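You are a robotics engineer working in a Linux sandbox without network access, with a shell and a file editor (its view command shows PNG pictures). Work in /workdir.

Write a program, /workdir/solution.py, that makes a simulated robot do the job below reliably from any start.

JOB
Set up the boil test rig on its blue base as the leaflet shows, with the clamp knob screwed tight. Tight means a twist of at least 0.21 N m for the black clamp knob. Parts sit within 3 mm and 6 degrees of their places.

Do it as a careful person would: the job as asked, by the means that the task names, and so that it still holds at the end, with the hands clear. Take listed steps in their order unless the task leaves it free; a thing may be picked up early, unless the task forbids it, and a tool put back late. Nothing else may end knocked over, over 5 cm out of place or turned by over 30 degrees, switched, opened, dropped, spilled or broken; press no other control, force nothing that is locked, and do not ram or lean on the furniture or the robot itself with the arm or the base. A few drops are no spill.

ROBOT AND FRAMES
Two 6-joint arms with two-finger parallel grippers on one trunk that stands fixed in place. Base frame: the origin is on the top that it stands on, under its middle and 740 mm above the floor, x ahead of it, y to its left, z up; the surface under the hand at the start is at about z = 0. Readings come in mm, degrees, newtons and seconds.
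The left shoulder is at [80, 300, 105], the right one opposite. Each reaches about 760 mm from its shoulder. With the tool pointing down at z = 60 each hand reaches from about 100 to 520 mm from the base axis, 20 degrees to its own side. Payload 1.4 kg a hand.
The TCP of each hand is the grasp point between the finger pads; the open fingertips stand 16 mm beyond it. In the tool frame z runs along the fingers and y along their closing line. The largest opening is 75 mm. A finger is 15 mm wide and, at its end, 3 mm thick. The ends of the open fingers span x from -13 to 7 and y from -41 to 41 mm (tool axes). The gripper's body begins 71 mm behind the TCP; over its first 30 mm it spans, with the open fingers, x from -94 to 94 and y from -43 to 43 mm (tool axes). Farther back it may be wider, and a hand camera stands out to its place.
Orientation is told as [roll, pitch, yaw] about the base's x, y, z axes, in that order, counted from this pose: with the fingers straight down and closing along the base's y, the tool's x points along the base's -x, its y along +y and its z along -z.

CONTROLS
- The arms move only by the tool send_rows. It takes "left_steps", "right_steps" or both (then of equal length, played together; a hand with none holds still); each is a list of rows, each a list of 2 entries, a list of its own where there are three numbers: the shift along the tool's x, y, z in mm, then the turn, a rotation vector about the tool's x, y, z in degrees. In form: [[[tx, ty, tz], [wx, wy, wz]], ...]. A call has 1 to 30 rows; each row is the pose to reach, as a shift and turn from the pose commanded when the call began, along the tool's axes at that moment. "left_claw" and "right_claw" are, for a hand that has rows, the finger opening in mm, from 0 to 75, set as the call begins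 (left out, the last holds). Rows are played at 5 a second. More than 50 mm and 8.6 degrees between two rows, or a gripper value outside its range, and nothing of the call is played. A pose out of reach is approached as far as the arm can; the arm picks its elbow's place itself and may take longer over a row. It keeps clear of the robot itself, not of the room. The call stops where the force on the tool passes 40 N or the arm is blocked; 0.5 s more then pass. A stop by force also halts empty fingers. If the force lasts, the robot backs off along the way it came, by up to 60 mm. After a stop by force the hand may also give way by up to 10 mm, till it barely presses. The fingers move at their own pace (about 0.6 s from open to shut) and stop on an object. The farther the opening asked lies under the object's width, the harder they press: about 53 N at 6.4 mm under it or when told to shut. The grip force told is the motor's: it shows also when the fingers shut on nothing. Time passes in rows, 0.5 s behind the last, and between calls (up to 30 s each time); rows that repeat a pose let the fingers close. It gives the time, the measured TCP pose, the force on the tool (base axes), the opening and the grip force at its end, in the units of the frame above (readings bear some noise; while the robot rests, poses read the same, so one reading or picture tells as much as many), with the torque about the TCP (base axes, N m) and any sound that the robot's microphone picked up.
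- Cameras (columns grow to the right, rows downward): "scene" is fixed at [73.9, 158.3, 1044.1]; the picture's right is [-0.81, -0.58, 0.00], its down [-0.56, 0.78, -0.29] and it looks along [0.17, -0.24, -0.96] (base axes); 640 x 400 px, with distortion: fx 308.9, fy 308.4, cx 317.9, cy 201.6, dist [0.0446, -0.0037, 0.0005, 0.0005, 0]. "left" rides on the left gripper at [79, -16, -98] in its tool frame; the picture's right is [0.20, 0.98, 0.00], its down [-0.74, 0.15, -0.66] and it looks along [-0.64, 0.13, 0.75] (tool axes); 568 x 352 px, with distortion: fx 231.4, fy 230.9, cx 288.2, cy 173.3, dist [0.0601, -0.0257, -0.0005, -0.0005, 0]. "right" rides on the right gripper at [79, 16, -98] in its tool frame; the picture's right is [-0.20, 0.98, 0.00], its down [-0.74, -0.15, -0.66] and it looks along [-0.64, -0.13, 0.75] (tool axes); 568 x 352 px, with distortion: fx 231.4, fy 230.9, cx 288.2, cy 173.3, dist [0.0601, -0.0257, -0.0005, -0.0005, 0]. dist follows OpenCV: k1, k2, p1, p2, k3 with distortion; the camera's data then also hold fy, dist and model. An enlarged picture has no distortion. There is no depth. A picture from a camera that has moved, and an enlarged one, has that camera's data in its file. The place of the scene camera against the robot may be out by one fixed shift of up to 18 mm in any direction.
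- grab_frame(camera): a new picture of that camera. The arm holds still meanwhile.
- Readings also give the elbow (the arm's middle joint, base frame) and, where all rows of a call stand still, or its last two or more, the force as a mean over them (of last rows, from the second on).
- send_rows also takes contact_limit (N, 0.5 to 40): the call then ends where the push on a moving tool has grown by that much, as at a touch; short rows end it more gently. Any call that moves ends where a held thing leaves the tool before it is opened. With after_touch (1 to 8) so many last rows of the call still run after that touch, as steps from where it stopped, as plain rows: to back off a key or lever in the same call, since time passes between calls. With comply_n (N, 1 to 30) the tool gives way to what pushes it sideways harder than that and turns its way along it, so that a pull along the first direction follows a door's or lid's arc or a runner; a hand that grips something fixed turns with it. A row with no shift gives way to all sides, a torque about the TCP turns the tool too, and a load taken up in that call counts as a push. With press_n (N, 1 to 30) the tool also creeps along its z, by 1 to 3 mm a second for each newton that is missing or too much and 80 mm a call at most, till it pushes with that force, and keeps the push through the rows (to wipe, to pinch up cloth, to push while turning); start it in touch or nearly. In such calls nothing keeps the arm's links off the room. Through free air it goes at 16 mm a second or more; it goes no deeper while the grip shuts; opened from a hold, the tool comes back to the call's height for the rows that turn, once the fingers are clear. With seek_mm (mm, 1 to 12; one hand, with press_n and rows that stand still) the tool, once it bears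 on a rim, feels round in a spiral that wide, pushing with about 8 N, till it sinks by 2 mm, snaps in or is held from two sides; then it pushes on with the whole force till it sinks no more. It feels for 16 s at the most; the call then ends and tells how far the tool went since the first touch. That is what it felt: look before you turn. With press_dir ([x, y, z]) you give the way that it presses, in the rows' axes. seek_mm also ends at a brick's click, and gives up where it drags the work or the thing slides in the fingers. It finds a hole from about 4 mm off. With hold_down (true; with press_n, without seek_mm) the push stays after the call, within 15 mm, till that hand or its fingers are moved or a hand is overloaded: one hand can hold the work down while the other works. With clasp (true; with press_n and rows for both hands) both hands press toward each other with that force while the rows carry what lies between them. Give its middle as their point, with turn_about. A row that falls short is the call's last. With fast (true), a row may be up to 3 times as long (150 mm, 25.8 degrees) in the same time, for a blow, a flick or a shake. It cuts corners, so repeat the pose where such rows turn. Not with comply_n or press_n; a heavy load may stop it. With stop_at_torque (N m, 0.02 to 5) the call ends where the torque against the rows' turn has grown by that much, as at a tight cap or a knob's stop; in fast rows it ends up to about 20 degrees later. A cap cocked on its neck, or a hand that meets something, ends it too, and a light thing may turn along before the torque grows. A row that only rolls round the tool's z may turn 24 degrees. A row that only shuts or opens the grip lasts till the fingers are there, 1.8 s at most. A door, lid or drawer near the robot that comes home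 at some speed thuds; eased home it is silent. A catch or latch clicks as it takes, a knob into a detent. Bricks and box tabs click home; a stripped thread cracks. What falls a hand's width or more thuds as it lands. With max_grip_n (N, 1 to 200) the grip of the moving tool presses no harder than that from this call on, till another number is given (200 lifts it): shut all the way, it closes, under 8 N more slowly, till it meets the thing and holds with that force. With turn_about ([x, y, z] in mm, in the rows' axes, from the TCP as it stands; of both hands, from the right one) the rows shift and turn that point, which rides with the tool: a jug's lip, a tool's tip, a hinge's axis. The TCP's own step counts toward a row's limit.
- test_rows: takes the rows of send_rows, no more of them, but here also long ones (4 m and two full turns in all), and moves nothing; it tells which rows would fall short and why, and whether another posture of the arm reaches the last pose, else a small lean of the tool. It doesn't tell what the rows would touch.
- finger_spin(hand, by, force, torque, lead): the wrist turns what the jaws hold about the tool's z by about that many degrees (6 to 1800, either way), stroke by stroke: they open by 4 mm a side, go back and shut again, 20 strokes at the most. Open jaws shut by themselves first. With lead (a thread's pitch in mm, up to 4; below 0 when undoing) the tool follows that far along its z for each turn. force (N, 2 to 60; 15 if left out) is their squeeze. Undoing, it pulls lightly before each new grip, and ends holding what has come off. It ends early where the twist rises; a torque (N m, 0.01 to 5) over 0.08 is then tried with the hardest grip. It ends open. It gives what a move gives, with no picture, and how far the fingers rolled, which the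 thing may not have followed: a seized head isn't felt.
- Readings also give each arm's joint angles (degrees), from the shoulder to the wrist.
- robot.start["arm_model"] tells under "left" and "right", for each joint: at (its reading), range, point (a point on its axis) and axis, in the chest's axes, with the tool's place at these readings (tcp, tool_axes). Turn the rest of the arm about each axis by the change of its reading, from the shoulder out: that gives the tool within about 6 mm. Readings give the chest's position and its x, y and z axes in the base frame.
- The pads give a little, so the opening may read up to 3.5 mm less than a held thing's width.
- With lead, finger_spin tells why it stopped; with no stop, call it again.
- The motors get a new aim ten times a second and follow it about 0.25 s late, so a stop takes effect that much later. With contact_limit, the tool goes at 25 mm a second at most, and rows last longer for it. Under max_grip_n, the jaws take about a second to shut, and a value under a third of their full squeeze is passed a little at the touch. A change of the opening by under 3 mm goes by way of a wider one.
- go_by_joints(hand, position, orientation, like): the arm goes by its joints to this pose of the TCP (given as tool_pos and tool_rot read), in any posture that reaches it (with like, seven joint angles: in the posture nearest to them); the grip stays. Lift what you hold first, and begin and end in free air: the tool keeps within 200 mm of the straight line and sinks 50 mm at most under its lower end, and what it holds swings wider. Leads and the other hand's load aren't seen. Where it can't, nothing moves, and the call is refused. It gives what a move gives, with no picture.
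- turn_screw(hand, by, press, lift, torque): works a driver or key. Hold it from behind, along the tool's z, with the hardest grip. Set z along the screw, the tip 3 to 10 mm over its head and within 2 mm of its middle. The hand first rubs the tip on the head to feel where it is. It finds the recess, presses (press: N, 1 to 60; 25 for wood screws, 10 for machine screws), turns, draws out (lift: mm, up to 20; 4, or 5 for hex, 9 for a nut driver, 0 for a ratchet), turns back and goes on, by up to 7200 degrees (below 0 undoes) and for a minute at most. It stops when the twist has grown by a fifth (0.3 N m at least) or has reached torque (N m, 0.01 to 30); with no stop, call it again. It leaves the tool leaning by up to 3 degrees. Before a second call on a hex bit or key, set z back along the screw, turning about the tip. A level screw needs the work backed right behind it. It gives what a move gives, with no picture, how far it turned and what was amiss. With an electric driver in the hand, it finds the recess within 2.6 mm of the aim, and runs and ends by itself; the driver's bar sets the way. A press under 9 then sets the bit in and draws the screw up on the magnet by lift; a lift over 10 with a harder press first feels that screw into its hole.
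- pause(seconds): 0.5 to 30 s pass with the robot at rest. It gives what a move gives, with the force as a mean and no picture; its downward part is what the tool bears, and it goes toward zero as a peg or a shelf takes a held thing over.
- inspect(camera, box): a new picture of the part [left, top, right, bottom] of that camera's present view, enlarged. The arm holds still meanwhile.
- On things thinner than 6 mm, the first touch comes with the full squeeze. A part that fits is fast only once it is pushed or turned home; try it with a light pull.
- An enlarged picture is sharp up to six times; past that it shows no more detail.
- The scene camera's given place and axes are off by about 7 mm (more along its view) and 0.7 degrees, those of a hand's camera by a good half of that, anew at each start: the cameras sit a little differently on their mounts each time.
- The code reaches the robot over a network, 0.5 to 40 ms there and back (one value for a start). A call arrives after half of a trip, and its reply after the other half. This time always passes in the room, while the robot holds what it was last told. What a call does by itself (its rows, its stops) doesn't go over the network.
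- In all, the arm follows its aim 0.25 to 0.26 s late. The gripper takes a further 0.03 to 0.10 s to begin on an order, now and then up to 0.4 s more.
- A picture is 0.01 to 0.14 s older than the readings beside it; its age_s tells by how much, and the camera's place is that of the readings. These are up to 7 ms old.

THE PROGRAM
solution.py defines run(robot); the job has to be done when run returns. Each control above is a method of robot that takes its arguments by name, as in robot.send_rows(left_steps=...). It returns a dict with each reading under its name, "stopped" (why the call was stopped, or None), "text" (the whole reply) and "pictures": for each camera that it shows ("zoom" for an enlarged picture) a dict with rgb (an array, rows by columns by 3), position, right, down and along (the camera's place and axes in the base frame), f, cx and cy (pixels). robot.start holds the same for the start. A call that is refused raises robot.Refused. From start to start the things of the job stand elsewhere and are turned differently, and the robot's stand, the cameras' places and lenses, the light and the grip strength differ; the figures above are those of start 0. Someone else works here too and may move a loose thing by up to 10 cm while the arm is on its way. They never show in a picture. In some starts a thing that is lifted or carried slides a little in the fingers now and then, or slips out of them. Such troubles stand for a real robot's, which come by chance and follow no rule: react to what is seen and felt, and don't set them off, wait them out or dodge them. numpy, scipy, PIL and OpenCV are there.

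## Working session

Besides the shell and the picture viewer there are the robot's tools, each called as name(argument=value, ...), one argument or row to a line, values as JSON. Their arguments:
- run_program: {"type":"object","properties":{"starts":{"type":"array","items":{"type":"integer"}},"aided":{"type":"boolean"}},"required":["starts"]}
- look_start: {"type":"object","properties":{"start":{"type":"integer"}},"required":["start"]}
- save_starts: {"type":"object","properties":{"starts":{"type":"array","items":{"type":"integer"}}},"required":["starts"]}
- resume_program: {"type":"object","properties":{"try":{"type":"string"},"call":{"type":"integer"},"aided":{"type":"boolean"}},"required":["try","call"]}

Start 0 reads:
time: 0.0
left_tool_pos: [399.8, 297.1, 126.5]
left_tool_rot: [-0.4, -0.5, 0.6]
left_wrist_force: [0.1, -0.4, -0.6]
left_torque: [0.01, 0.03, 0.01]
left_grip_width: 75.0
left_grip_force: 0.1
left_joint angles: [0.2, 24.8, 0.0, 73.9, 80.8, 89.6, 0.8]
left_elbow: [193.0, 299.8, 344.3]
right_tool_pos: [397.1, -296.9, 127.9]
right_tool_rot: [0.4, 0.1, -0.5]
right_wrist_force: [0.4, 0.5, 0.0]
right_torque: [-0.02, -0.02, -0.01]
right_grip_width: 74.8
right_grip_force: 0.1
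right_joint angles: [0.2, 24.8, 0.0, 73.7, 81.6, 89.5, 0.7]
right_elbow: [191.0, -300.0, 346.4]
chest position: [0.1, -0.0, 105.0]
chest axes: [[1.0, 0.0, 0.0], [0.0, 1.0, 0.0], [0.0, 0.0, 1.0]]
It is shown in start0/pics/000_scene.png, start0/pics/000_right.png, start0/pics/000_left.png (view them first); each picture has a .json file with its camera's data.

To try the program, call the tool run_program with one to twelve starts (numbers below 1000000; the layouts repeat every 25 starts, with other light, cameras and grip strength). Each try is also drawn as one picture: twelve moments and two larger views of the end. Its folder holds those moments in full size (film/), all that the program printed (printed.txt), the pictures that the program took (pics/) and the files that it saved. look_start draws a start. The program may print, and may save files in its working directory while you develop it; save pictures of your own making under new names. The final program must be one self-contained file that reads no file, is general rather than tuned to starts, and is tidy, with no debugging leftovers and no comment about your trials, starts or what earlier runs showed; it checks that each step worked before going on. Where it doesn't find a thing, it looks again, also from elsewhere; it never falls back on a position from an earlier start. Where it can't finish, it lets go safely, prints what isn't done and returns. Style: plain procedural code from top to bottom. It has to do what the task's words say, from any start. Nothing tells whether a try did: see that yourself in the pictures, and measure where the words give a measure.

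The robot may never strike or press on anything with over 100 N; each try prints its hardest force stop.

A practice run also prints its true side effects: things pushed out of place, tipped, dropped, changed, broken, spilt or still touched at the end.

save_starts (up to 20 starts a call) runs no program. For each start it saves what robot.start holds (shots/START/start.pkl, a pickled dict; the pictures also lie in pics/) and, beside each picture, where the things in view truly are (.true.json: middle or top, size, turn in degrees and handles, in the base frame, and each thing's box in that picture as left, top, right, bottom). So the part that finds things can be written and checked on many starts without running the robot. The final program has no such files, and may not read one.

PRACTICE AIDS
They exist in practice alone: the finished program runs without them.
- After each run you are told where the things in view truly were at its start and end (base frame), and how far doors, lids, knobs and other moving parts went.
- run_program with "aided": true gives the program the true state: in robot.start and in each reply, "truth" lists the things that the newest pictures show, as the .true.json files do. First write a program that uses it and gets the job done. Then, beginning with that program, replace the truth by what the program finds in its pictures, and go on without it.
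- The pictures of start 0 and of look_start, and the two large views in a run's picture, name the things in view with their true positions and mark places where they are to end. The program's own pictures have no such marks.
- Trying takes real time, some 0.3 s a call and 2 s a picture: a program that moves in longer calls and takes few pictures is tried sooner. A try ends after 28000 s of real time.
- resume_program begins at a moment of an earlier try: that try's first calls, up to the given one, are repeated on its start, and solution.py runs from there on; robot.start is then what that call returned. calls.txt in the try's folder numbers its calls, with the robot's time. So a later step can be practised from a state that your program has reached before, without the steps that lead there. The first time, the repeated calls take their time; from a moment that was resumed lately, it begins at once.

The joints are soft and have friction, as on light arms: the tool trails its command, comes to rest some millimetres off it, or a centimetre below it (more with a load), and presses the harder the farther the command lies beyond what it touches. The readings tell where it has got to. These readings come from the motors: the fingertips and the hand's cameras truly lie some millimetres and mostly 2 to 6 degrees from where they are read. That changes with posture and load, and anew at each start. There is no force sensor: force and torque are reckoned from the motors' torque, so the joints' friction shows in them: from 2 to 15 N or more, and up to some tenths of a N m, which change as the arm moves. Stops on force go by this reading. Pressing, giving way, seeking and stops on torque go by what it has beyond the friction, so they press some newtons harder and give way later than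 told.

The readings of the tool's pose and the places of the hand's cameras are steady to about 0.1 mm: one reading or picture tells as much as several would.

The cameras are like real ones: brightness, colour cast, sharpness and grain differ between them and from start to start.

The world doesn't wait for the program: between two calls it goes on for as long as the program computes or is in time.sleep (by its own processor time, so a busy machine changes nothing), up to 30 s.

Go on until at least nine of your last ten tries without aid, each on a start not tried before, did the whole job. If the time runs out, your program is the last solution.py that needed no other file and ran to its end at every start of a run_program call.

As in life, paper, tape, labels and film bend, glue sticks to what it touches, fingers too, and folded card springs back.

```bash
cd /workdir; ls -laR . | head -50; cat start0/pics/*.json; nproc; free -g
```

```text
.:
total 16
drwxr-xr-x  4 agent agent 4096 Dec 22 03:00 .
drwxr-xr-x 22 root  root  4096 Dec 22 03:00 ..
drwxr-xr-x  2 agent agent 4096 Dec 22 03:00 pics
drwxr-xr-x  3 agent agent 4096 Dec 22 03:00 start0

./pics:
total 8
drwxr-xr-x 2 agent agent 4096 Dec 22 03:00 .
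drwxr-xr-x 4 agent agent 4096 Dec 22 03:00 ..

./start0:
total 12
drwxr-xr-x 3 agent agent 4096 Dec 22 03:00 .
drwxr-xr-x 4 agent agent 4096 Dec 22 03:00 ..
drwxr-xr-x 2 agent agent 4096 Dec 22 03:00 pics

./start0/pics:
total 864
drwxr-xr-x 2 agent agent   4096 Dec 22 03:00 .
drwxr-xr-x 3 agent agent   4096 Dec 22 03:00 ..
-rw-r--r-- 1 agent agent    275 Jan  1  1970 000_left.json
-rw-r--r-- 1 agent agent 223034 Jan  1  1970 000_left.png
-rw-r--r-- 1 agent agent    277 Jan  1  1970 000_right.json
-rw-r--r-- 1 agent agent 259113 Jan  1  1970 000_right.png
-rw-r--r-- 1 agent agent    271 Jan  1  1970 000_scene.json
-rw-r--r-- 1 agent agent 376747 Jan  1  1970 000_scene.png
{"position": [320.1, 280.6, 223.6], "right": [-0.2134, 0.9769, -0.009], "down": [0.7308, 0.1657, 0.6621], "along": [0.6484, 0.1348, -0.7494], "f": 231.4, "cx": 288.2, "cy": 173.3, "fy": 230.9, "dist": [0.0601, -0.0257, -0.0005, -0.0005, 0], "model": "radial", "age_s": 0.044}{"position": [319.1, -280.1, 227.3], "right": [0.2109, 0.9775, 0.0074], "down": [0.7385, -0.1643, 0.6539], "along": [0.6405, -0.1324, -0.7565], "f": 231.4, "cx": 288.2, "cy": 173.3, "fy": 230.9, "dist": [0.0601, -0.0257, -0.0005, -0.0005, 0], "model": "radial", "age_s": 0.028}{"position": [73.9, 158.3, 1044.1], "right": [-0.812, -0.5836, 0.0], "down": [-0.5583, 0.7768, -0.2914], "along": [0.17, -0.2366, -0.9566], "f": 308.9, "cx": 317.9, "cy": 201.6, "fy": 308.4, "dist": [0.0446, -0.0037, 0.0005, 0.0005, 0], "model": "radial", "age_s": 0.097}2
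               total        used        free      shared  buff/cache   available
Mem:               3           0           3           0           0           3
Swap:              0           0           0
```

View /workdir/start0/pics/000_scene.png

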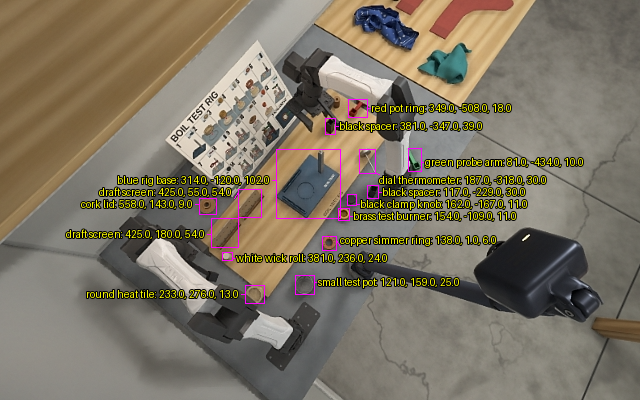

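View /workdir/start0/pics/000_right.png

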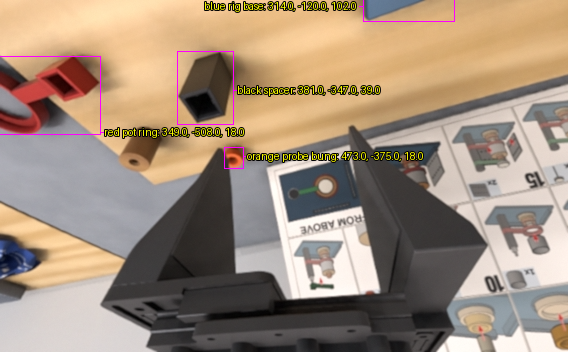

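View /workdir/start0/pics/000_left.png

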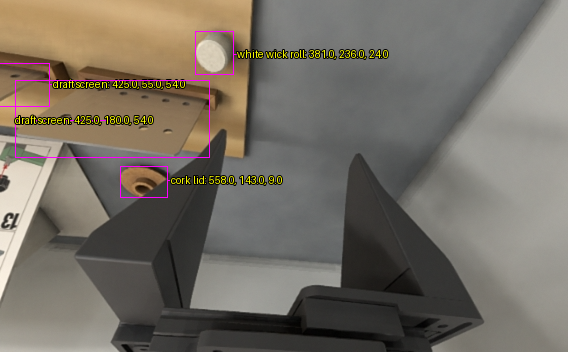

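save_starts(
  starts=[0,1,2,3,4,5,6,7,8,9,10,11,12,13,14,15,16,17,18,19],
)

```text
shots/0: start.pkl, pics/000_scene.true.json, pics/000_right.true.json, pics/000_left.true.json
shots/1: start.pkl, pics/000_scene.true.json, pics/000_right.true.json, pics/000_left.true.json
shots/2: start.pkl, pics/000_scene.true.json, pics/000_right.true.json, pics/000_left.true.json
shots/3: start.pkl, pics/000_scene.true.json, pics/000_right.true.json, pics/000_left.true.json
shots/4: start.pkl, pics/000_scene.true.json, pics/000_right.true.json, pics/000_left.true.json
shots/5: start.pkl, pics/000_scene.true.json, pics/000_right.true.json, pics/000_left.true.json
shots/6: start.pkl, pics/000_scene.true.json, pics/000_right.true.json, pics/000_left.true.json
shots/7: start.pkl, pics/000_scene.true.json, pics/000_right.true.json, pics/000_left.true.json
shots/8: start.pkl, pics/000_scene.true.json, pics/000_right.true.json, pics/000_left.true.json
shots/9: start.pkl, pics/000_scene.true.json, pics/000_right.true.json, pics/000_left.true.json
shots/10: start.pkl, pics/000_scene.true.json, pics/000_right.true.json, pics/000_left.true.json
shots/11: start.pkl, pics/000_scene.true.json, pics/000_right.true.json, pics/000_left.true.json
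shots/12: start.pkl, pics/000_scene.true.json, pics/000_right.true.json, pics/000_left.true.json
shots/13: start.pkl, pics/000_scene.true.json, pics/000_right.true.json, pics/000_left.true.json
shots/14: start.pkl, pics/000_scene.true.json, pics/000_right.true.json, pics/000_left.true.json
shots/15: start.pkl, pics/000_scene.true.json, pics/000_right.true.json, pics/000_left.true.json
shots/16: start.pkl, pics/000_scene.true.json, pics/000_right.true.json, pics/000_left.true.json
shots/17: start.pkl, pics/000_scene.true.json, pics/000_right.true.json, pics/000_left.true.json
shots/18: start.pkl, pics/000_scene.true.json, pics/000_right.true.json, pics/000_left.true.json
shots/19: start.pkl, pics/000_scene.true.json, pics/000_right.true.json, pics/000_left.true.json
```

look_start(
  start=1,
)

```text
time: 0.0
left_tool_pos: [399.6, 296.5, 131.4]
left_tool_rot: [-0.5, -0.4, 0.5]
left_wrist_force: [0.1, -0.7, -0.5]
left_torque: [-0.02, 0.0, -0.01]
left_grip_width: 75.2
left_grip_force: 0.0
left_joint angles: [0.2, 24.9, 0.0, 72.7, 82.0, 89.5, 0.7]
left_elbow: [190.6, 298.4, 344.1]
right_tool_pos: [399.5, -297.5, 130.7]
right_tool_rot: [0.4, -0.4, 0.6]
right_wrist_force: [-0.2, -0.2, 0.3]
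right_torque: [0.0, 0.02, 0.0]
right_grip_width: 75.3
right_grip_force: 0.1
right_joint angles: [0.3, 24.9, 0.0, 72.8, 81.9, 89.6, -0.3]
right_elbow: [189.0, -296.2, 346.0]
chest position: [-0.0, -0.0, 104.9]
chest axes: [[1.0, 0.0, 0.0], [0.0, 1.0, 0.0], [0.0, 0.0, 1.0]]
pictures: runs/002_start1/pics/000_scene.png, runs/002_start1/pics/000_right.png, runs/002_start1/pics/000_left.png
```

```bash
cd /workdir; python3 -c "
import json
for c in ['scene','right','left']:
    d=json.load(open(f'shots/0/pics/000_{c}.true.json'))
    print(c, type(d))
    if isinstance(d,dict):
        for k,v in d.items():
            if isinstance(v,list):
                print(k)
                for x in v: print('  ',x)
            else: print(k,v)
    else:
        for x in d: print('  ',x)
"
python3 -c "
import pickle
d=pickle.load(open('shots/0/start.pkl','rb'))
for k,v in d.items():
    if k=='pictures':
        for c,p in v.items(): print(c,{a:(b.shape if hasattr(b,'shape') else b) for a,b in p.items()})
    else: print(k,v)
"; pip list 2>/dev/null; which gcc g++ cc clang; python3 --version
```

```text
scene <class 'dict'>
time_s 0.0
things
   {'name': 'round heat tile', 'centre': [233.0, 276.0, 13.0], 'size': [56.0, 56.0, 14.0], 'yaw': 110.0, 'tilt': 13, 'foot_top_z': [-2.0, 27.0], 'box': [245, 285, 264, 303]}
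   {'name': 'brass test burner', 'centre': [154.0, -109.0, 11.0], 'size': [40.0, 40.0, 22.0], 'yaw': 177.0, 'tilt': 0, 'foot_top_z': [0.0, 22.0], 'box': [338, 208, 349, 220]}
   {'name': 'white wick roll', 'centre': [381.0, 236.0, 24.0], 'size': [22.0, 22.0, 30.0], 'yaw': -36.0, 'tilt': 0, 'foot_top_z': [9.0, 39.0], 'box': [222, 252, 232, 260]}
   {'name': 'copper simmer ring', 'centre': [138.0, 1.0, 6.0], 'size': [46.0, 46.0, 12.0], 'yaw': 149.0, 'tilt': 0, 'foot_top_z': [0.0, 12.0], 'box': [322, 236, 336, 250]}
   {'name': 'black spacer', 'centre': [381.0, -347.0, 39.0], 'size': [23.0, 23.0, 59.0], 'yaw': 89.0, 'tilt': 0, 'foot_top_z': [9.0, 68.0], 'box': [325, 118, 335, 134]}
   {'name': 'black spacer', 'centre': [117.0, -229.0, 30.0], 'size': [23.0, 23.0, 59.0], 'yaw': -166.0, 'tilt': 0, 'foot_top_z': [0.0, 59.0], 'box': [367, 185, 378, 198]}
   {'name': 'red pot ring', 'centre': [349.0, -508.0, 18.0], 'size': [134.0, 66.0, 20.0], 'yaw': 90.0, 'tilt': 7, 'foot_top_z': [0.0, 36.0], 'box': [348, 99, 367, 117]}
   {'name': 'small test pot', 'centre': [121.0, 159.0, 25.0], 'size': [56.0, 56.0, 50.0], 'yaw': -56.0, 'tilt': 0, 'foot_top_z': [0.0, 50.0], 'box': [295, 275, 314, 294]}
   {'name': 'cork lid', 'centre': [558.0, 143.0, 9.0], 'size': [58.0, 58.0, 17.0], 'yaw': -17.0, 'tilt': 0, 'foot_top_z': [0.0, 17.0], 'box': [199, 198, 216, 214]}
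   {'name': 'orange probe bung', 'centre': [473.0, -375.0, 18.0], 'size': [22.0, 22.0, 17.0], 'yaw': 22.0, 'tilt': 0, 'foot_top_z': [9.0, 26.0]}
   {'name': 'green probe arm', 'centre': [81.0, -434.0, 10.0], 'size': [110.0, 23.0, 20.0], 'yaw': 146.0, 'tilt': 0, 'foot_top_z': [0.0, 20.0], 'box': [408, 148, 421, 171]}
   {'name': 'dial thermometer', 'centre': [187.0, -318.0, 30.0], 'size': [42.0, 42.0, 88.0], 'yaw': 59.0, 'tilt': 90, 'foot_top_z': [5.0, 54.0], 'box': [359, 149, 375, 173]}
   {'name': 'draft screen', 'centre': [425.0, 55.0, 54.0], 'size': [92.0, 2.0, 90.0], 'yaw': -90.0, 'tilt': 2, 'foot_top_z': [9.0, 99.0], 'box': [238, 189, 261, 217]}
   {'name': 'draft screen', 'centre': [425.0, 180.0, 54.0], 'size': [92.0, 2.0, 90.0], 'yaw': -90.0, 'tilt': 2, 'foot_top_z': [9.0, 99.0], 'box': [211, 218, 238, 247]}
   {'name': 'black clamp knob', 'centre': [162.0, -167.0, 11.0], 'size': [32.0, 32.0, 22.0], 'yaw': -24.0, 'tilt': 0, 'foot_top_z': [0.0, 22.0], 'box': [347, 194, 356, 205]}
   {'name': 'blue rig base', 'centre': [314.0, -120.0, 102.0], 'size': [200.0, 134.0, 186.0], 'yaw': -90.0, 'tilt': 0, 'foot_top_z': [9.0, 195.0], 'box': [276, 149, 340, 218]}
right <class 'dict'>
time_s 0.0
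things
   {'name': 'round heat tile', 'centre': [233.0, 276.0, 13.0], 'size': [56.0, 56.0, 14.0], 'yaw': 110.0, 'tilt': 13, 'foot_top_z': [-2.0, 27.0]}
   {'name': 'brass test burner', 'centre': [154.0, -109.0, 11.0], 'size': [40.0, 40.0, 22.0], 'yaw': 177.0, 'tilt': 0, 'foot_top_z': [0.0, 22.0]}
   {'name': 'white wick roll', 'centre': [381.0, 236.0, 24.0], 'size': [22.0, 22.0, 30.0], 'yaw': -36.0, 'tilt': 0, 'foot_top_z': [9.0, 39.0]}
   {'name': 'copper simmer ring', 'centre': [138.0, 1.0, 6.0], 'size': [46.0, 46.0, 12.0], 'yaw': 149.0, 'tilt': 0, 'foot_top_z': [0.0, 12.0]}
   {'name': 'black spacer', 'centre': [381.0, -347.0, 39.0], 'size': [23.0, 23.0, 59.0], 'yaw': 89.0, 'tilt': 0, 'foot_top_z': [9.0, 68.0], 'box': [177, 51, 233, 124]}
   {'name': 'black spacer', 'centre': [117.0, -229.0, 30.0], 'size': [23.0, 23.0, 59.0], 'yaw': -166.0, 'tilt': 0, 'foot_top_z': [0.0, 59.0]}
   {'name': 'red pot ring', 'centre': [349.0, -508.0, 18.0], 'size': [134.0, 66.0, 20.0], 'yaw': 90.0, 'tilt': 7, 'foot_top_z': [0.0, 36.0], 'box': [-9, 56, 100, 134]}
   {'name': 'small test pot', 'centre': [121.0, 159.0, 25.0], 'size': [56.0, 56.0, 50.0], 'yaw': -56.0, 'tilt': 0, 'foot_top_z': [0.0, 50.0]}
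   {'name': 'cork lid', 'centre': [558.0, 143.0, 9.0], 'size': [58.0, 58.0, 17.0], 'yaw': -17.0, 'tilt': 0, 'foot_top_z': [0.0, 17.0]}
   {'name': 'orange probe bung', 'centre': [473.0, -375.0, 18.0], 'size': [22.0, 22.0, 17.0], 'yaw': 22.0, 'tilt': 0, 'foot_top_z': [9.0, 26.0], 'box': [224, 147, 243, 168]}
   {'name': 'green probe arm', 'centre': [81.0, -434.0, 10.0], 'size': [110.0, 23.0, 20.0], 'yaw': 146.0, 'tilt': 0, 'foot_top_z': [0.0, 20.0]}
   {'name': 'dial thermometer', 'centre': [187.0, -318.0, 30.0], 'size': [42.0, 42.0, 88.0], 'yaw': 59.0, 'tilt': 90, 'foot_top_z': [5.0, 54.0]}
   {'name': 'draft screen', 'centre': [425.0, 55.0, 54.0], 'size': [92.0, 2.0, 90.0], 'yaw': -90.0, 'tilt': 2, 'foot_top_z': [9.0, 99.0]}
   {'name': 'draft screen', 'centre': [425.0, 180.0, 54.0], 'size': [92.0, 2.0, 90.0], 'yaw': -90.0, 'tilt': 2, 'foot_top_z': [9.0, 99.0]}
   {'name': 'black clamp knob', 'centre': [162.0, -167.0, 11.0], 'size': [32.0, 32.0, 22.0], 'yaw': -24.0, 'tilt': 0, 'foot_top_z': [0.0, 22.0]}
   {'name': 'blue rig base', 'centre': [314.0, -120.0, 102.0], 'size': [200.0, 134.0, 186.0], 'yaw': -90.0, 'tilt': 0, 'foot_top_z': [9.0, 195.0], 'box': [363, -10, 454, 21]}
left <class 'dict'>
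time_s 0.0
things
   {'name': 'round heat tile', 'centre': [233.0, 276.0, 13.0], 'size': [56.0, 56.0, 14.0], 'yaw': 110.0, 'tilt': 13, 'foot_top_z': [-2.0, 27.0]}
   {'name': 'brass test burner', 'centre': [154.0, -109.0, 11.0], 'size': [40.0, 40.0, 22.0], 'yaw': 177.0, 'tilt': 0, 'foot_top_z': [0.0, 22.0]}
   {'name': 'white wick roll', 'centre': [381.0, 236.0, 24.0], 'size': [22.0, 22.0, 30.0], 'yaw': -36.0, 'tilt': 0, 'foot_top_z': [9.0, 39.0], 'box': [195, 31, 233, 74]}
   {'name': 'copper simmer ring', 'centre': [138.0, 1.0, 6.0], 'size': [46.0, 46.0, 12.0], 'yaw': 149.0, 'tilt': 0, 'foot_top_z': [0.0, 12.0]}
   {'name': 'black spacer', 'centre': [381.0, -347.0, 39.0], 'size': [23.0, 23.0, 59.0], 'yaw': 89.0, 'tilt': 0, 'foot_top_z': [9.0, 68.0]}
   {'name': 'black spacer', 'centre': [117.0, -229.0, 30.0], 'size': [23.0, 23.0, 59.0], 'yaw': -166.0, 'tilt': 0, 'foot_top_z': [0.0, 59.0]}
   {'name': 'red pot ring', 'centre': [349.0, -508.0, 18.0], 'size': [134.0, 66.0, 20.0], 'yaw': 90.0, 'tilt': 7, 'foot_top_z': [0.0, 36.0]}
   {'name': 'small test pot', 'centre': [121.0, 159.0, 25.0], 'size': [56.0, 56.0, 50.0], 'yaw': -56.0, 'tilt': 0, 'foot_top_z': [0.0, 50.0]}
   {'name': 'cork lid', 'centre': [558.0, 143.0, 9.0], 'size': [58.0, 58.0, 17.0], 'yaw': -17.0, 'tilt': 0, 'foot_top_z': [0.0, 17.0], 'box': [120, 166, 167, 197]}
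   {'name': 'orange probe bung', 'centre': [473.0, -375.0, 18.0], 'size': [22.0, 22.0, 17.0], 'yaw': 22.0, 'tilt': 0, 'foot_top_z': [9.0, 26.0]}
   {'name': 'green probe arm', 'centre': [81.0, -434.0, 10.0], 'size': [110.0, 23.0, 20.0], 'yaw': 146.0, 'tilt': 0, 'foot_top_z': [0.0, 20.0]}
   {'name': 'dial thermometer', 'centre': [187.0, -318.0, 30.0], 'size': [42.0, 42.0, 88.0], 'yaw': 59.0, 'tilt': 90, 'foot_top_z': [5.0, 54.0]}
   {'name': 'draft screen', 'centre': [425.0, 55.0, 54.0], 'size': [92.0, 2.0, 90.0], 'yaw': -90.0, 'tilt': 2, 'foot_top_z': [9.0, 99.0], 'box': [-8, 63, 49, 106]}
   {'name': 'draft screen', 'centre': [425.0, 180.0, 54.0], 'size': [92.0, 2.0, 90.0], 'yaw': -90.0, 'tilt': 2, 'foot_top_z': [9.0, 99.0], 'box': [15, 80, 209, 157]}
   {'name': 'black clamp knob', 'centre': [162.0, -167.0, 11.0], 'size': [32.0, 32.0, 22.0], 'yaw': -24.0, 'tilt': 0, 'foot_top_z': [0.0, 22.0]}
   {'name': 'blue rig base', 'centre': [314.0, -120.0, 102.0], 'size': [200.0, 134.0, 186.0], 'yaw': -90.0, 'tilt': 0, 'foot_top_z': [9.0, 195.0]}
stopped None
text time: 0.0
left_tool_pos: [399.8, 297.1, 126.5]
left_tool_rot: [-0.4, -0.5, 0.6]
left_wrist_force: [0.1, -0.4, -0.6]
left_torque: [0.01, 0.03, 0.01]
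left_grip_width: 75.0
left_grip_force: 0.1
left_joint angles: [0.2, 24.8, 0.0, 73.9, 80.8, 89.6, 0.8]
left_elbow: [193.0, 299.8, 344.3]
right_tool_pos: [397.1, -296.9, 127.9]
right_tool_rot: [0.4, 0.1, -0.5]
right_wrist_force: [0.4, 0.5, 0.0]
right_torque: [-0.02, -0.02, -0.01]
right_grip_width: 74.8
right_grip_force: 0.1
right_joint angles: [0.2, 24.8, 0.0, 73.7, 81.6, 89.5, 0.7]
right_elbow: [191.0, -300.0, 346.4]
chest position: [0.1, -0.0, 105.0]
chest axes: [[1.0, 0.0, 0.0], [0.0, 1.0, 0.0], [0.0, 0.0, 1.0]]
time 0.0
left_tool_pos [399.8, 297.1, 126.5]
left_tool_rot [-0.4, -0.5, 0.6]
left_wrist_force [0.1, -0.4, -0.6]
left_torque [0.01, 0.03, 0.01]
left_grip_width 75.0
left_grip_force 0.1
left_joint angles [0.2, 24.8, 0.0, 73.9, 80.8, 89.6, 0.8]
left_elbow [193.0, 299.8, 344.3]
right_tool_pos [397.1, -296.9, 127.9]
right_tool_rot [0.4, 0.1, -0.5]
right_wrist_force [0.4, 0.5, 0.0]
right_torque [-0.02, -0.02, -0.01]
right_grip_width 74.8
right_grip_force 0.1
right_joint angles [0.2, 24.8, 0.0, 73.7, 81.6, 89.5, 0.7]
right_elbow [191.0, -300.0, 346.4]
chest position [0.1, -0.0, 105.0]
chest axes [[1.0, 0.0, 0.0], [0.0, 1.0, 0.0], [0.0, 0.0, 1.0]]
scene {'position': (3,), 'right': (3,), 'down': (3,), 'along': (3,), 'f': 308.9, 'cx': 317.9, 'cy': 201.6, 'fy': 308.4, 'dist': (5,), 'model': 'radial', 'age_s': 0.097, 'rgb': (400, 640, 3)}
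right {'position': (3,), 'right': (3,), 'down': (3,), 'along': (3,), 'f': 231.4, 'cx': 288.2, 'cy': 173.3, 'fy': 230.9, 'dist': (5,), 'model': 'radial', 'age_s': 0.028, 'rgb': (352, 568, 3)}
left {'position': (3,), 'right': (3,), 'down': (3,), 'along': (3,), 'f': 231.4, 'cx': 288.2, 'cy': 173.3, 'fy': 230.9, 'dist': (5,), 'model': 'radial', 'age_s': 0.044, 'rgb': (352, 568, 3)}
arm_model {'left': {'at': [0.22, 24.76, 0.0, 73.92, 80.8, 89.6, 0.77], 'range': [[-148.0, 173.0], [-88.0, 118.0], [0.0, 0.0], [2.0, 175.0], [-88.0, 88.0], [2.0, 178.0], [-118.0, 118.0]], 'point': [[60.0, 300.0, -40.9], [80.0, 299.9, 0.0], [80.0, 299.9, 0.0], [190.5, 299.5, 239.8], [441.8, 298.5, 262.1], [482.0, 298.4, 188.5], [442.8, 298.3, 152.8]], 'axis': [[0.0, 0.0, -1.0], [0.0038, 1.0, 0.0], [0.0, 0.0, 0.0], [0.0038, 1.0, 0.0], [0.0038, 1.0, 0.0], [1.0, -0.0038, 0.0092], [-0.0092, 0.0071, 0.9999]], 'slides': [False, False, False, False, False, False, False], 'tcp': [400.0, 297.0, 21.5], 'tool_axes': [[-0.9999, -0.0096, -0.0091], [-0.0095, 0.9999, -0.0072], [0.0092, -0.0071, -0.9999]]}, 'right': {'at': [0.23, 24.75, 0.0, 73.73, 81.64, 89.55, 0.75], 'range': [[-148.0, 173.0], [-88.0, 118.0], [0.0, 0.0], [2.0, 175.0], [-88.0, 88.0], [2.0, 178.0], [-118.0, 118.0]], 'point': [[60.0, -300.0, -40.9], [80.0, -299.9, 0.0], [80.0, -299.9, 0.0], [190.5, -299.5, 239.8], [441.7, -298.5, 263.0], [481.1, -298.3, 188.9], [441.5, -298.2, 153.7]], 'axis': [[0.0, 0.0, 1.0], [-0.0039, 1.0, 0.0], [0.0, 0.0, 0.0], [-0.0039, 1.0, 0.0], [-0.0039, 1.0, 0.0], [-1.0, -0.0039, 0.002], [-0.0021, 0.0079, -1.0]], 'slides': [False, False, False, False, False, False, False], 'tcp': [397.2, -296.8, 22.8], 'tool_axes': [[-1.0, 0.0091, 0.0021], [0.0091, 0.9999, 0.0078], [-0.0021, 0.0079, -1.0]]}}
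Python 3.13.15which: no gcc in (/usr/local/sbin:/usr/local/bin:/usr/sbin:/usr/bin:/sbin:/bin)
which: no g++ in (/usr/local/sbin:/usr/local/bin:/usr/sbin:/usr/bin:/sbin:/bin)
which: no cc in (/usr/local/sbin:/usr/local/bin:/usr/sbin:/usr/bin:/sbin:/bin)
which: no clang in (/usr/local/sbin:/usr/local/bin:/usr/sbin:/usr/bin:/sbin:/bin)
```

View /workdir/runs/002_start1/pics/000_scene.png

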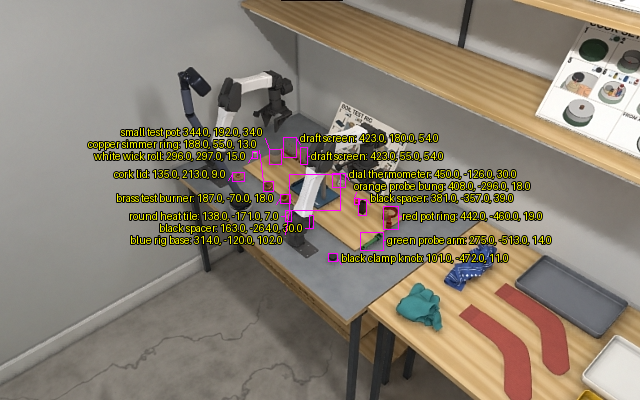

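```bash
cd /workdir; mkdir -p w; python3 -c "
import pickle, json, numpy as np, cv2
ims=[]
for s in range(20):
    d=pickle.load(open(f'shots/{s}/start.pkl','rb'))
    p=d['pictures']['scene']
    print(s, p['position'], p['along'], p['f'], p['rgb'].shape, d['pictures']['left']['f'], d['pictures']['left']['rgb'].shape, d['chest position'], d['left_tool_pos'], d['right_tool_pos'])
    im=cv2.resize(p['rgb'],(640,400)).copy()
    cv2.putText(im,str(s),(5,25),0,1,(255,0,0),2)
    ims.append(im)
for k in range(0,20,9):
    a=ims[k:k+9]
    while len(a)<9: a.append(np.zeros_like(a[0]))
    m=np.vstack([np.hstack(a[i:i+3]) for i in (0,3,6)])
    cv2.imwrite(f'w/scenes{k}.png',m[...,::-1])
T={}
for s in range(20):
    d=json.load(open(f'shots/{s}/pics/000_scene.true.json'))
    for t in d['things']:
        T.setdefault(t['name'],[]).append((s,t['centre'],t['size'],t['yaw'],t['tilt'],t['foot_top_z'], {k:v for k,v in t.items() if k not in ('name','centre','size','yaw','tilt','foot_top_z','box')}))
for k,v in T.items():
    print(k)
    for x in v: print('  ',x[0],[int(a) for a in x[1]],[int(a) for a in x[2]],int(x[3]),x[4],[int(a) for a in x[5]],x[6] or '')
"; python3 -c "import numpy, scipy, cv2, PIL; print(numpy.__version__, scipy.__version__, cv2.__version__, PIL.__version__)"; python3 -c "import matplotlib" 
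```

```text
0 [  73.9  158.3 1044.1] [ 0.17   -0.2366 -0.9566] 308.9 (400, 640, 3) 231.4 (352, 568, 3) [0.1, -0.0, 105.0] [399.8, 297.1, 126.5] [397.1, -296.9, 127.9]
1 [ -914.9 -1503.1  1514.5] [ 0.5172  0.5795 -0.6298] 530.2 (400, 640, 3) 231.4 (352, 568, 3) [-0.0, -0.0, 104.9] [399.6, 296.5, 131.4] [399.5, -297.5, 130.7]
2 [-149.2 -447.8  927.5] [ 0.3701  0.421  -0.8281] 496.1 (400, 640, 3) 231.4 (352, 568, 3) [0.1, 0.0, 105.1] [399.4, 296.5, 124.7] [399.7, -297.1, 130.8]
3 [-187.2 -290.5  942.4] [ 0.4191  0.4622 -0.7815] 475.7 (400, 640, 3) 231.4 (352, 568, 3) [-0.0, 0.1, 105.0] [399.7, 296.8, 122.6] [396.8, -296.8, 130.7]
4 [-441.3 -711.7  984.7] [ 0.4977  0.5633 -0.6595] 530.2 (400, 640, 3) 231.4 (352, 568, 3) [0.1, -0.1, 105.0] [400.0, 296.6, 130.4] [399.7, -297.2, 130.6]
5 [ -84.8 -508.4  870.1] [ 0.3044  0.5676 -0.765 ] 464.5 (400, 640, 3) 231.4 (352, 568, 3) [0.0, -0.0, 104.9] [399.3, 296.5, 129.5] [399.4, -297.6, 130.6]
6 [-312.5   39.4 1445.7] [ 0.3275 -0.1013 -0.9394] 530.2 (400, 640, 3) 231.4 (352, 568, 3) [-0.0, -0.1, 105.0] [400.1, 296.7, 130.2] [400.0, -296.7, 130.7]
7 [-391.9 -508.9  716.1] [ 0.6325  0.489  -0.6007] 528.6 (400, 640, 3) 231.4 (352, 568, 3) [-0.0, -0.2, 105.1] [399.1, 296.1, 131.1] [399.4, -296.9, 130.8]
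8 [-240.9 -493.3  787.1] [ 0.5405  0.5046 -0.6732] 530.2 (400, 640, 3) 231.4 (352, 568, 3) [0.2, -0.1, 104.9] [399.4, 297.0, 132.6] [399.9, -297.1, 130.8]
9 [  46.9 -430.2  929.3] [ 0.1879  0.5455 -0.8168] 530.2 (400, 640, 3) 231.4 (352, 568, 3) [-0.1, -0.2, 104.8] [182.7, 526.9, 133.5] [399.1, -296.8, 130.9]
10 [-201.  -516.5 1204.3] [ 0.3785  0.4027 -0.8335] 530.2 (400, 640, 3) 231.4 (352, 568, 3) [0.2, -0.1, 104.8] [399.3, 296.7, 119.9] [400.1, -296.9, 130.7]
11 [-122.4 -555.7  721.7] [ 0.3713  0.6624 -0.6507] 481.6 (400, 640, 3) 231.4 (352, 568, 3) [0.1, -0.1, 104.9] [399.4, 296.8, 130.4] [399.8, -297.3, 130.7]
12 [-155.4 -840.4 1233.1] [ 0.2967  0.4924 -0.8182] 530.2 (400, 640, 3) 231.4 (352, 568, 3) [-0.1, 0.0, 105.0] [399.3, 296.8, 130.5] [157.6, -536.7, 131.0]
13 [-427.9 -913.5 1012.1] [ 0.4577  0.5616 -0.6894] 530.2 (400, 640, 3) 231.4 (352, 568, 3) [-0.0, 0.2, 105.0] [399.9, 296.6, 130.1] [399.5, -296.4, 130.6]
14 [-227.1  360.1  845. ] [ 0.4078 -0.5325 -0.7417] 503.5 (400, 640, 3) 231.4 (352, 568, 3) [-0.2, -0.0, 104.9] [399.5, 296.7, 110.1] [399.8, -296.8, 130.8]
15 [ -313.7 -1084.1   934.3] [ 0.3912  0.6663 -0.6349] 530.2 (400, 640, 3) 231.4 (352, 568, 3) [0.2, -0.2, 105.0] [399.7, 296.6, 130.5] [399.3, -297.4, 131.0]
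16 [   9.8 -208.6 1145.6] [ 0.1891  0.1229 -0.9742] 426.7 (400, 640, 3) 231.4 (352, 568, 3) [-0.1, 0.1, 105.0] [400.0, 296.9, 114.0] [399.5, -296.9, 130.7]
17 [-364.7 -715.8 1052.8] [ 0.4281  0.5723 -0.6994] 530.2 (400, 640, 3) 231.4 (352, 568, 3) [0.1, -0.0, 105.1] [399.3, 296.6, 130.1] [399.6, -296.8, 130.5]
18 [ -189.  -1083.8   868.5] [ 0.3437  0.7452 -0.5715] 530.2 (400, 640, 3) 231.4 (352, 568, 3) [-0.2, -0.0, 105.0] [399.6, 296.3, 118.8] [400.1, -297.0, 130.6]
19 [-402.5 -639.9 1092.9] [ 0.4544  0.5205 -0.7229] 530.2 (400, 640, 3) 231.4 (352, 568, 3) [-0.1, -0.0, 105.0] [227.9, 500.7, 130.0] [399.2, -297.2, 130.8]
2.3.5 1.16.1 4.12.0 12.3.0Traceback (most recent call last):
  File "<string>", line 20, in <module>
    T.setdefault(t['name'],[]).append((s,t['centre'],t['size'],t['yaw'],t['tilt'],t['foot_top_z'], {k:v for k,v in t.items() if k not in ('name','centre','size','yaw','tilt','foot_top_z','box')}))
                                                     ~^^^^^^^^
KeyError: 'size'
Traceback (most recent call last):
  File "<string>", line 1, in <module>
    import matplotlib
ModuleNotFoundError: No module named 'matplotlib'
```

save_starts(
  starts=[20,21,22,23,24,25,26,27,28,29],
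)

```text
shots/20: start.pkl, pics/000_scene.true.json, pics/000_right.true.json, pics/000_left.true.json
shots/21: start.pkl, pics/000_scene.true.json, pics/000_right.true.json, pics/000_left.true.json
shots/22: start.pkl, pics/000_scene.true.json, pics/000_right.true.json, pics/000_left.true.json
shots/23: start.pkl, pics/000_scene.true.json, pics/000_right.true.json, pics/000_left.true.json
shots/24: start.pkl, pics/000_scene.true.json, pics/000_right.true.json, pics/000_left.true.json
shots/25: start.pkl, pics/000_scene.true.json, pics/000_right.true.json, pics/000_left.true.json
shots/26: start.pkl, pics/000_scene.true.json, pics/000_right.true.json, pics/000_left.true.json
shots/27: start.pkl, pics/000_scene.true.json, pics/000_right.true.json, pics/000_left.true.json
shots/28: start.pkl, pics/000_scene.true.json, pics/000_right.true.json, pics/000_left.true.json
shots/29: start.pkl, pics/000_scene.true.json, pics/000_right.true.json, pics/000_left.true.json
```

```bash
cd /workdir; python3 -c "
import pickle, json, numpy as np, cv2
T={}
for s in range(27):
    d=json.load(open(f'shots/{s}/pics/000_scene.true.json'))
    for t in d['things']:
        if 'size' not in t or 'centre' not in t: print(s,t); continue
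        T.setdefault(t['name'],[]).append((s,t['centre'],t['size'],t['yaw'],t['tilt'],t['foot_top_z'], {k:v for k,v in t.items() if k not in ('name','centre','size','yaw','tilt','foot_top_z','box')}))
for k,v in T.items():
    print(k, set(tuple(x[2]) for x in v))
    print('  ', '; '.join('%d:%d,%d,%d y%d t%d'%(x[0],*x[1],x[3],x[4]) for x in v))
"
```

```text
9 {'name': 'blue bandana', 'centre': [470.0, -568.0, 25.0], 'corners': [[327.0, -537.0, 18.0], [341.0, -605.0, 0.0], [615.0, -566.0, 15.0], [578.0, -507.0, 15.0]], 'top_z': 91.0}
12 {'name': 'teal pack towel', 'centre': [165.0, -862.0, 21.0], 'corners': [[87.0, -810.0, 15.0], [125.0, -964.0, 18.0], [240.0, -883.0, 9.0], [261.0, -781.0, 1.0]], 'top_z': 67.0}
19 {'name': 'blue bandana', 'centre': [470.0, -668.0, 25.0], 'corners': [[327.0, -637.0, 18.0], [341.0, -705.0, 0.0], [615.0, -666.0, 15.0], [578.0, -607.0, 15.0]], 'top_z': 91.0, 'box': [581, 310, 649, 407]}
22 {'name': 'blue bandana', 'centre': [470.0, -618.0, 25.0], 'corners': [[327.0, -587.0, 18.0], [341.0, -655.0, 0.0], [615.0, -616.0, 15.0], [578.0, -557.0, 15.0]], 'top_z': 91.0, 'box': [622, 368, 651, 408]}
round heat tile {(56.0, 56.0, 14.0)}
   0:233,276,13 y110 t13; 1:138,-171,7 y-147 t0; 2:359,419,16 y87 t0; 3:268,631,7 y-79 t0; 4:432,125,16 y25 t0; 5:350,331,16 y80 t0; 6:56,102,7 y94 t0; 7:310,-79,16 y45 t0; 8:285,307,16 y82 t0; 9:187,238,14 y102 t17; 10:450,138,16 y-44 t0; 11:177,448,13 y-161 t12; 12:135,67,7 y-178 t0; 13:435,-70,16 y-58 t0; 14:304,227,16 y-55 t0; 15:142,45,7 y-94 t0; 16:294,382,12 y-82 t11; 18:137,65,7 y-41 t0; 19:71,119,7 y115 t0; 20:338,423,13 y55 t14; 21:60,99,7 y31 t0; 22:229,373,16 y115 t0; 23:110,54,7 y163 t0; 24:119,89,7 y85 t0; 26:138,-171,7 y-147 t0
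brass test burner {(40.0, 40.0, 22.0)}
   0:154,-109,11 y177 t0; 1:187,-70,18 y146 t25; 2:374,350,20 y-108 t0; 3:290,410,20 y7 t0; 4:99,128,11 y136 t0; 5:145,291,11 y88 t0; 6:186,-201,18 y145 t25; 7:149,502,11 y92 t0; 8:145,211,11 y-46 t0; 9:179,391,16 y151 t17; 10:180,146,16 y-74 t18; 11:146,238,11 y139 t0; 12:366,24,20 y124 t0; 13:122,80,11 y103 t0; 14:500,158,18 y84 t28; 15:220,140,20 y76 t0; 16:402,402,11 y50 t0; 17:154,252,20 y57 t0; 18:200,373,16 y177 t19; 20:139,228,11 y-160 t0; 21:197,-53,20 y-78 t0; 22:178,86,16 y71 t16; 23:436,118,20 y-129 t0; 24:206,-37,20 y159 t0; 25:154,-109,11 y177 t0; 26:187,-70,18 y146 t25
white wick roll {(22.0, 22.0, 30.0)}
   0:381,236,24 y-36 t0; 1:296,297,15 y36 t0; 2:520,316,11 y90 t90; 3:55,480,15 y100 t0; 4:361,453,24 y100 t0; 5:294,216,24 y-25 t0; 6:120,-129,15 y103 t0; 7:418,137,24 y25 t0; 9:375,431,24 y102 t0; 10:471,236,24 y-115 t0; 11:258,576,15 y-28 t0; 12:125,-80,15 y71 t0; 13:485,225,24 y-75 t0; 14:392,222,24 y40 t0; 15:139,-52,15 y-4 t0; 16:573,262,15 y-167 t0; 17:333,385,24 y-109 t0; 18:201,321,24 y173 t0; 19:471,378,24 y-76 t0; 20:106,21,15 y-85 t0; 21:202,57,24 y124 t0; 22:195,254,24 y12 t0; 24:392,254,24 y91 t0; 25:381,236,24 y-36 t0
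copper simmer ring {(46.0, 46.0, 12.0)}
   0:138,1,6 y149 t0; 1:188,55,13 y6 t20; 2:399,-78,15 y-82 t0; 3:127,113,6 y0 t0; 5:436,90,15 y-110 t0; 6:158,29,6 y-146 t0; 7:309,405,15 y63 t0; 8:374,264,15 y74 t0; 9:428,194,15 y131 t0; 10:350,317,15 y9 t0; 11:320,351,15 y-103 t0; 12:196,-190,15 y94 t0; 13:184,200,12 y176 t16; 14:203,-58,15 y39 t0; 15:133,137,6 y-135 t0; 16:140,161,6 y154 t0; 17:404,71,15 y-117 t0; 18:422,0,15 y-87 t0; 19:436,123,15 y-77 t0; 20:513,316,11 y102 t13; 21:265,121,15 y-5 t0; 22:428,182,15 y-134 t0; 23:452,-38,15 y-165 t0; 24:324,106,15 y-111 t0; 25:138,1,6 y149 t0; 26:188,55,13 y6 t20
black spacer {(23.0, 23.0, 59.0)}
   0:381,-347,39 y89 t0; 0:117,-229,30 y-166 t0; 1:163,-264,30 y116 t0; 1:381,-357,39 y-167 t0; 2:268,-282,39 y-163 t0; 3:477,118,39 y65 t0; 3:472,193,39 y32 t0; 4:454,1,39 y120 t0; 4:189,-357,30 y140 t0; 5:195,-199,39 y1 t0; 5:294,-132,39 y-131 t0; 6:478,-230,39 y-91 t0; 6:455,-340,39 y-21 t0; 7:195,-24,39 y-107 t0; 7:363,-373,30 y128 t0; 8:137,94,30 y-139 t0; 8:410,4,39 y123 t0; 9:68,-96,30 y73 t0; 9:493,-117,39 y102 t0; 10:460,-277,39 y-64 t0; 10:422,-339,12 y-87 t90; 11:145,-108,12 y88 t90; 11:182,-262,30 y-81 t0; 12:417,-181,39 y99 t0; 12:203,-16,39 y-6 t0; 13:358,-484,39 y8 t0; 13:216,-123,39 y-28 t0; 14:133,-287,12 y-99 t90; 14:101,-125,30 y-76 t0; 15:164,-561,30 y-22 t0; 15:135,-138,30 y-170 t0; 16:155,-346,30 y-84 t0; 16:304,-449,12 y-177 t90; 17:406,-51,39 y29 t0; 17:358,-86,39 y-77 t0; 18:114,-118,30 y38 t0; 18:449,-136,39 y-12 t0; 19:210,166,39 y-148 t0; 19:138,-193,30 y-31 t0; 20:344,-119,39 y-142 t0; 20:446,-235,39 y14 t0; 21:546,-252,12 y95 t90; 21:447,-201,39 y179 t0; 22:298,-103,39 y154 t0; 22:448,50,39 y-34 t0; 23:448,-140,39 y-147 t0; 23:489,-235,39 y-131 t0; 24:4,-449,30 y-159 t0; 24:312,-384,39 y-38 t0; 25:381,-347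,39 y89 t0; 25:117,-229,30 y-166 t0; 26:163,-264,30 y116 t0; 26:381,-357,39 y-167 t0
red pot ring {(134.0, 66.0, 20.0)}
   0:349,-508,18 y90 t7; 1:442,-460,19 y-142 t0; 2:39,-140,10 y6 t0; 3:350,-204,19 y-102 t7; 4:396,-115,19 y-141 t0; 5:110,118,10 y-62 t0; 6:341,-310,19 y67 t0; 7:42,-135,10 y119 t0; 8:212,-134,19 y40 t0; 9:293,-112,19 y-169 t0; 10:319,-139,19 y-90 t0; 11:319,-89,19 y-90 t0; 12:428,-490,19 y-177 t0; 13:319,-339,19 y-90 t0; 14:378,-338,19 y-15 t0; 15:309,-561,15 y90 t4; 16:481,-434,15 y140 t5; 17:486,-239,10 y104 t0; 18:280,-393,19 y26 t0; 19:318,-86,19 y8 t0; 20:287,-238,19 y-76 t0; 21:258,-478,10 y15 t0; 22:401,-327,10 y-22 t0; 23:265,-122,19 y-27 t0; 24:332,-575,10 y-175 t0; 25:349,-508,18 y90 t7; 26:442,-460,19 y-142 t0
small test pot {(56.0, 56.0, 50.0)}
   0:121,159,25 y-56 t0; 1:344,192,34 y-143 t0; 2:130,162,25 y-16 t0; 3:169,295,30 y-107 t11; 4:178,187,31 y-39 t15; 5:265,490,25 y175 t0; 6:253,284,30 y172 t11; 7:350,283,34 y-54 t0; 8:446,71,34 y176 t0; 9:516,451,30 y-69 t12; 10:133,-50,25 y-141 t0; 12:242,285,30 y-179 t11; 13:482,153,34 y-115 t0; 14:398,286,30 y97 t11; 15:456,-46,34 y-89 t0; 16:176,269,30 y-171 t13; 17:221,330,34 y90 t0; 18:256,233,34 y-98 t0; 19:361,454,34 y-93 t0; 20:247,239,34 y-143 t0; 21:360,409,25 y-146 t0; 22:571,435,25 y-125 t0; 23:183,376,32 y68 t18; 24:518,219,30 y173 t12; 25:121,159,25 y-56 t0; 26:344,192,34 y-143 t0
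cork lid {(58.0, 58.0, 17.0)}
   0:558,143,9 y-17 t0; 1:135,213,9 y-13 t0; 2:361,511,9 y-54 t0; 3:482,447,18 y119 t0; 4:234,298,18 y-29 t0; 5:510,370,14 y-56 t14; 6:141,204,9 y96 t0; 7:205,271,18 y139 t0; 8:132,498,9 y-70 t0; 9:179,493,14 y48 t14; 10:298,459,18 y-36 t0; 11:348,447,18 y-154 t0; 12:273,90,18 y-151 t0; 13:317,146,18 y-138 t0; 14:377,109,18 y92 t0; 15:293,278,14 y-60 t13; 16:111,2,9 y-7 t0; 17:67,103,9 y70 t0; 18:152,223,9 y119 t0; 19:262,439,18 y126 t0; 20:191,360,17 y96 t22; 21:177,331,14 y168 t14; 22:325,433,18 y11 t0; 23:205,234,18 y-174 t0; 24:221,252,18 y-4 t0; 25:558,143,9 y-17 t0; 26:135,213,9 y-13 t0
orange probe bung {(22.0, 22.0, 17.0)}
   0:473,-375,18 y22 t0; 1:408,-296,18 y-87 t0; 2:199,8,18 y139 t0; 3:444,78,18 y175 t0; 4:276,-314,9 y-64 t0; 5:73,-153,9 y37 t0; 6:200,-404,18 y144 t0; 7:379,-255,18 y179 t0; 8:360,-251,18 y-32 t0; 9:438,4,18 y163 t0; 10:508,-158,9 y51 t0; 11:503,-234,9 y-2 t4; 12:553,-441,9 y-109 t0; 13:176,-566,9 y-106 t0; 14:122,-459,9 y144 t0; 15:351,-347,18 y112 t0; 16:277,-532,9 y-143 t180; 17:306,-272,18 y66 t0; 18:400,-267,18 y22 t0; 19:236,-158,18 y-13 t0; 20:196,-162,18 y20 t0; 21:379,-208,18 y-19 t0; 23:341,-251,18 y-106 t0; 24:452,-234,18 y-141 t0; 25:473,-375,18 y22 t0; 26:408,-296,18 y-87 t0
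green probe arm {(110.0, 23.0, 20.0)}
   0:81,-434,10 y146 t0; 1:275,-513,14 y1 t27; 2:470,-257,19 y-89 t0; 3:201,-104,19 y10 t0; 4:402,-336,15 y128 t6; 5:126,-45,10 y-42 t0; 6:434,-536,15 y66 t6; 7:434,-137,19 y-84 t0; 8:405,-102,19 y117 t0; 9:431,-270,10 y152 t0; 10:178,-300,10 y-35 t0; 11:456,51,19 y93 t0; 12:387,-269,19 y158 t0; 13:448,-423,19 y-75 t0; 14:435,-191,19 y74 t0; 15:436,-195,19 y59 t0; 16:390,-198,19 y173 t0; 17:196,-276,19 y63 t0; 18:545,-363,10 y108 t0; 19:310,-291,19 y84 t0; 20:449,-412,10 y-122 t0; 21:379,-407,18 y-90 t9; 22:163,-59,16 y142 t6; 23:192,-344,10 y155 t0; 24:125,-179,10 y-35 t0; 25:81,-434,10 y146 t0; 26:275,-513,14 y1 t27
dial thermometer {(42.0, 42.0, 88.0)}
   0:187,-318,30 y59 t90; 1:450,-126,30 y-17 t90; 2:180,-67,21 y-147 t90; 3:479,-204,21 y-13 t90; 4:202,-275,30 y131 t90; 5:300,-318,21 y-21 t90; 6:159,-463,21 y-77 t90; 7:470,-258,30 y-177 t90; 8:496,-298,30 y-147 t90; 9:425,-88,30 y159 t90; 10:397,-128,30 y92 t90; 11:296,-256,21 y6 t90; 12:140,-429,12 y126 t76; 13:224,-425,30 y-40 t90; 14:202,-531,21 y103 t90; 15:238,-484,30 y-164 t90; 16:178,-254,30 y120 t90; 17:173,-118,30 y94 t90; 18:412,-381,21 y29 t90; 19:427,-283,30 y-90 t90; 20:176,-263,21 y-20 t90; 21:177,-314,21 y-27 t90; 22:470,-202,30 y-5 t90; 23:397,-308,21 y-42 t90; 24:525,-445,30 y-103 t90; 25:187,-318,30 y59 t90; 26:450,-126,30 y-17 t90
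draft screen {(92.0, 2.0, 90.0)}
   0:425,55,54 y-90 t2; 0:425,180,54 y-90 t2; 1:423,55,54 y-90 t2; 1:423,180,54 y-90 t2; 2:425,255,54 y-90 t2; 2:425,380,54 y-90 t2; 3:425,355,54 y-90 t2; 3:425,480,54 y-90 t2; 4:425,255,54 y-90 t2; 4:425,380,54 y-90 t2; 5:425,255,54 y-90 t2; 5:425,380,54 y-90 t2; 6:425,55,54 y-90 t2; 6:425,180,54 y-90 t2; 7:425,255,54 y-90 t2; 7:425,380,54 y-90 t2; 8:425,255,54 y-90 t2; 8:425,380,54 y-90 t2; 9:425,355,54 y-90 t2; 9:425,480,54 y-90 t2; 10:425,255,54 y-90 t2; 10:425,380,54 y-90 t2; 11:425,305,54 y-90 t2; 11:425,430,54 y-90 t2; 12:425,55,54 y-90 t2; 12:425,180,54 y-90 t2; 13:425,55,54 y-90 t2; 13:425,180,54 y-90 t2; 14:425,55,54 y-90 t2; 14:425,180,54 y-90 t2; 15:425,55,54 y-90 t2; 15:425,180,54 y-90 t2; 16:425,155,54 y-90 t2; 16:425,280,54 y-90 t2; 17:375,255,54 y-90 t2; 17:375,380,54 y-90 t2; 18:425,155,54 y-90 t2; 18:425,280,54 y-90 t2; 19:425,255,54 y-90 t2; 19:425,380,54 y-90 t2; 20:425,205,54 y-90 t2; 20:425,330,54 y-90 t2; 21:425,155,54 y-90 t2; 21:425,280,54 y-90 t2; 22:426,305,54 y-90 t3; 22:425,430,54 y-90 t2; 23:425,255,54 y-90 t2; 23:425,380,54 y-90 t2; 24:425,55,54 y-90 t2; 24:425,180,54 y-90 t2; 25:425,55,54 y-90 t2; 25:425,180,54 y-90 t2; 26:423,55,54 y-90 t2; 26:423,180,54 y-90 t2
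black clamp knob {(32.0, 32.0, 22.0)}
   0:162,-167,11 y-24 t0; 1:101,-472,11 y-145 t0; 2:216,-361,11 y31 t0; 3:528,-118,11 y-87 t0; 4:242,-122,20 y42 t0; 5:419,-311,11 y154 t3; 6:470,-386,20 y-9 t0; 7:301,-268,20 y-115 t0; 8:303,-336,11 y172 t0; 9:165,55,15 y94 t90; 10:74,-57,11 y-44 t0; 11:206,-13,20 y13 t0; 12:412,-585,11 y150 t0; 13:235,-515,11 y90 t2; 14:357,-487,20 y-71 t0; 15:488,-511,11 y-62 t3; 17:88,8,11 y15 t0; 18:463,-284,20 y-127 t0; 19:181,-57,11 y-146 t2; 20:108,-50,11 y-113 t0; 21:441,-279,20 y19 t0; 22:332,-58,20 y-91 t0; 23:121,-87,11 y-49 t0; 24:418,-339,20 y0 t0; 25:162,-167,11 y-24 t0; 26:101,-472,11 y-145 t0
blue rig base {(200.0, 134.0, 186.0)}
   0:314,-120,102 y-90 t0; 1:314,-120,102 y-90 t0; 2:314,80,102 y-90 t0; 4:314,80,102 y-90 t0; 6:314,-120,102 y-90 t0; 8:314,80,102 y-90 t0; 11:314,130,102 y-90 t0; 13:314,-120,102 y-90 t0; 14:314,-120,102 y-90 t0; 15:314,-120,102 y-90 t0; 16:314,-20,102 y-90 t0; 18:314,-20,102 y-90 t0; 21:314,-20,102 y-90 t0; 22:314,130,102 y-90 t0; 23:314,80,102 y-90 t0; 24:314,-120,102 y-90 t0; 25:314,-120,102 y-90 t0; 26:314,-120,102 y-90 t0
boil test rig board {(760.0, 300.0, 49.0)}
   2:344,80,25 y-90 t0; 3:344,180,25 y-90 t0; 4:344,80,25 y-90 t0; 5:344,80,25 y-90 t0; 7:344,80,25 y-90 t0; 8:344,80,25 y-90 t0; 10:344,80,25 y-90 t0; 11:344,130,25 y-90 t0; 16:344,-20,25 y-90 t0; 17:294,80,25 y-90 t0; 20:344,30,25 y-90 t0; 23:344,80,25 y-90 t0; 25:344,-120,25 y-90 t0; 26:344,-120,25 y-90 t0
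boil test rig leaflet {(420.0, 193.0, 265.0)}
   17:554,80,133 y-90 t0; 19:613,30,133 y-90 t0
```

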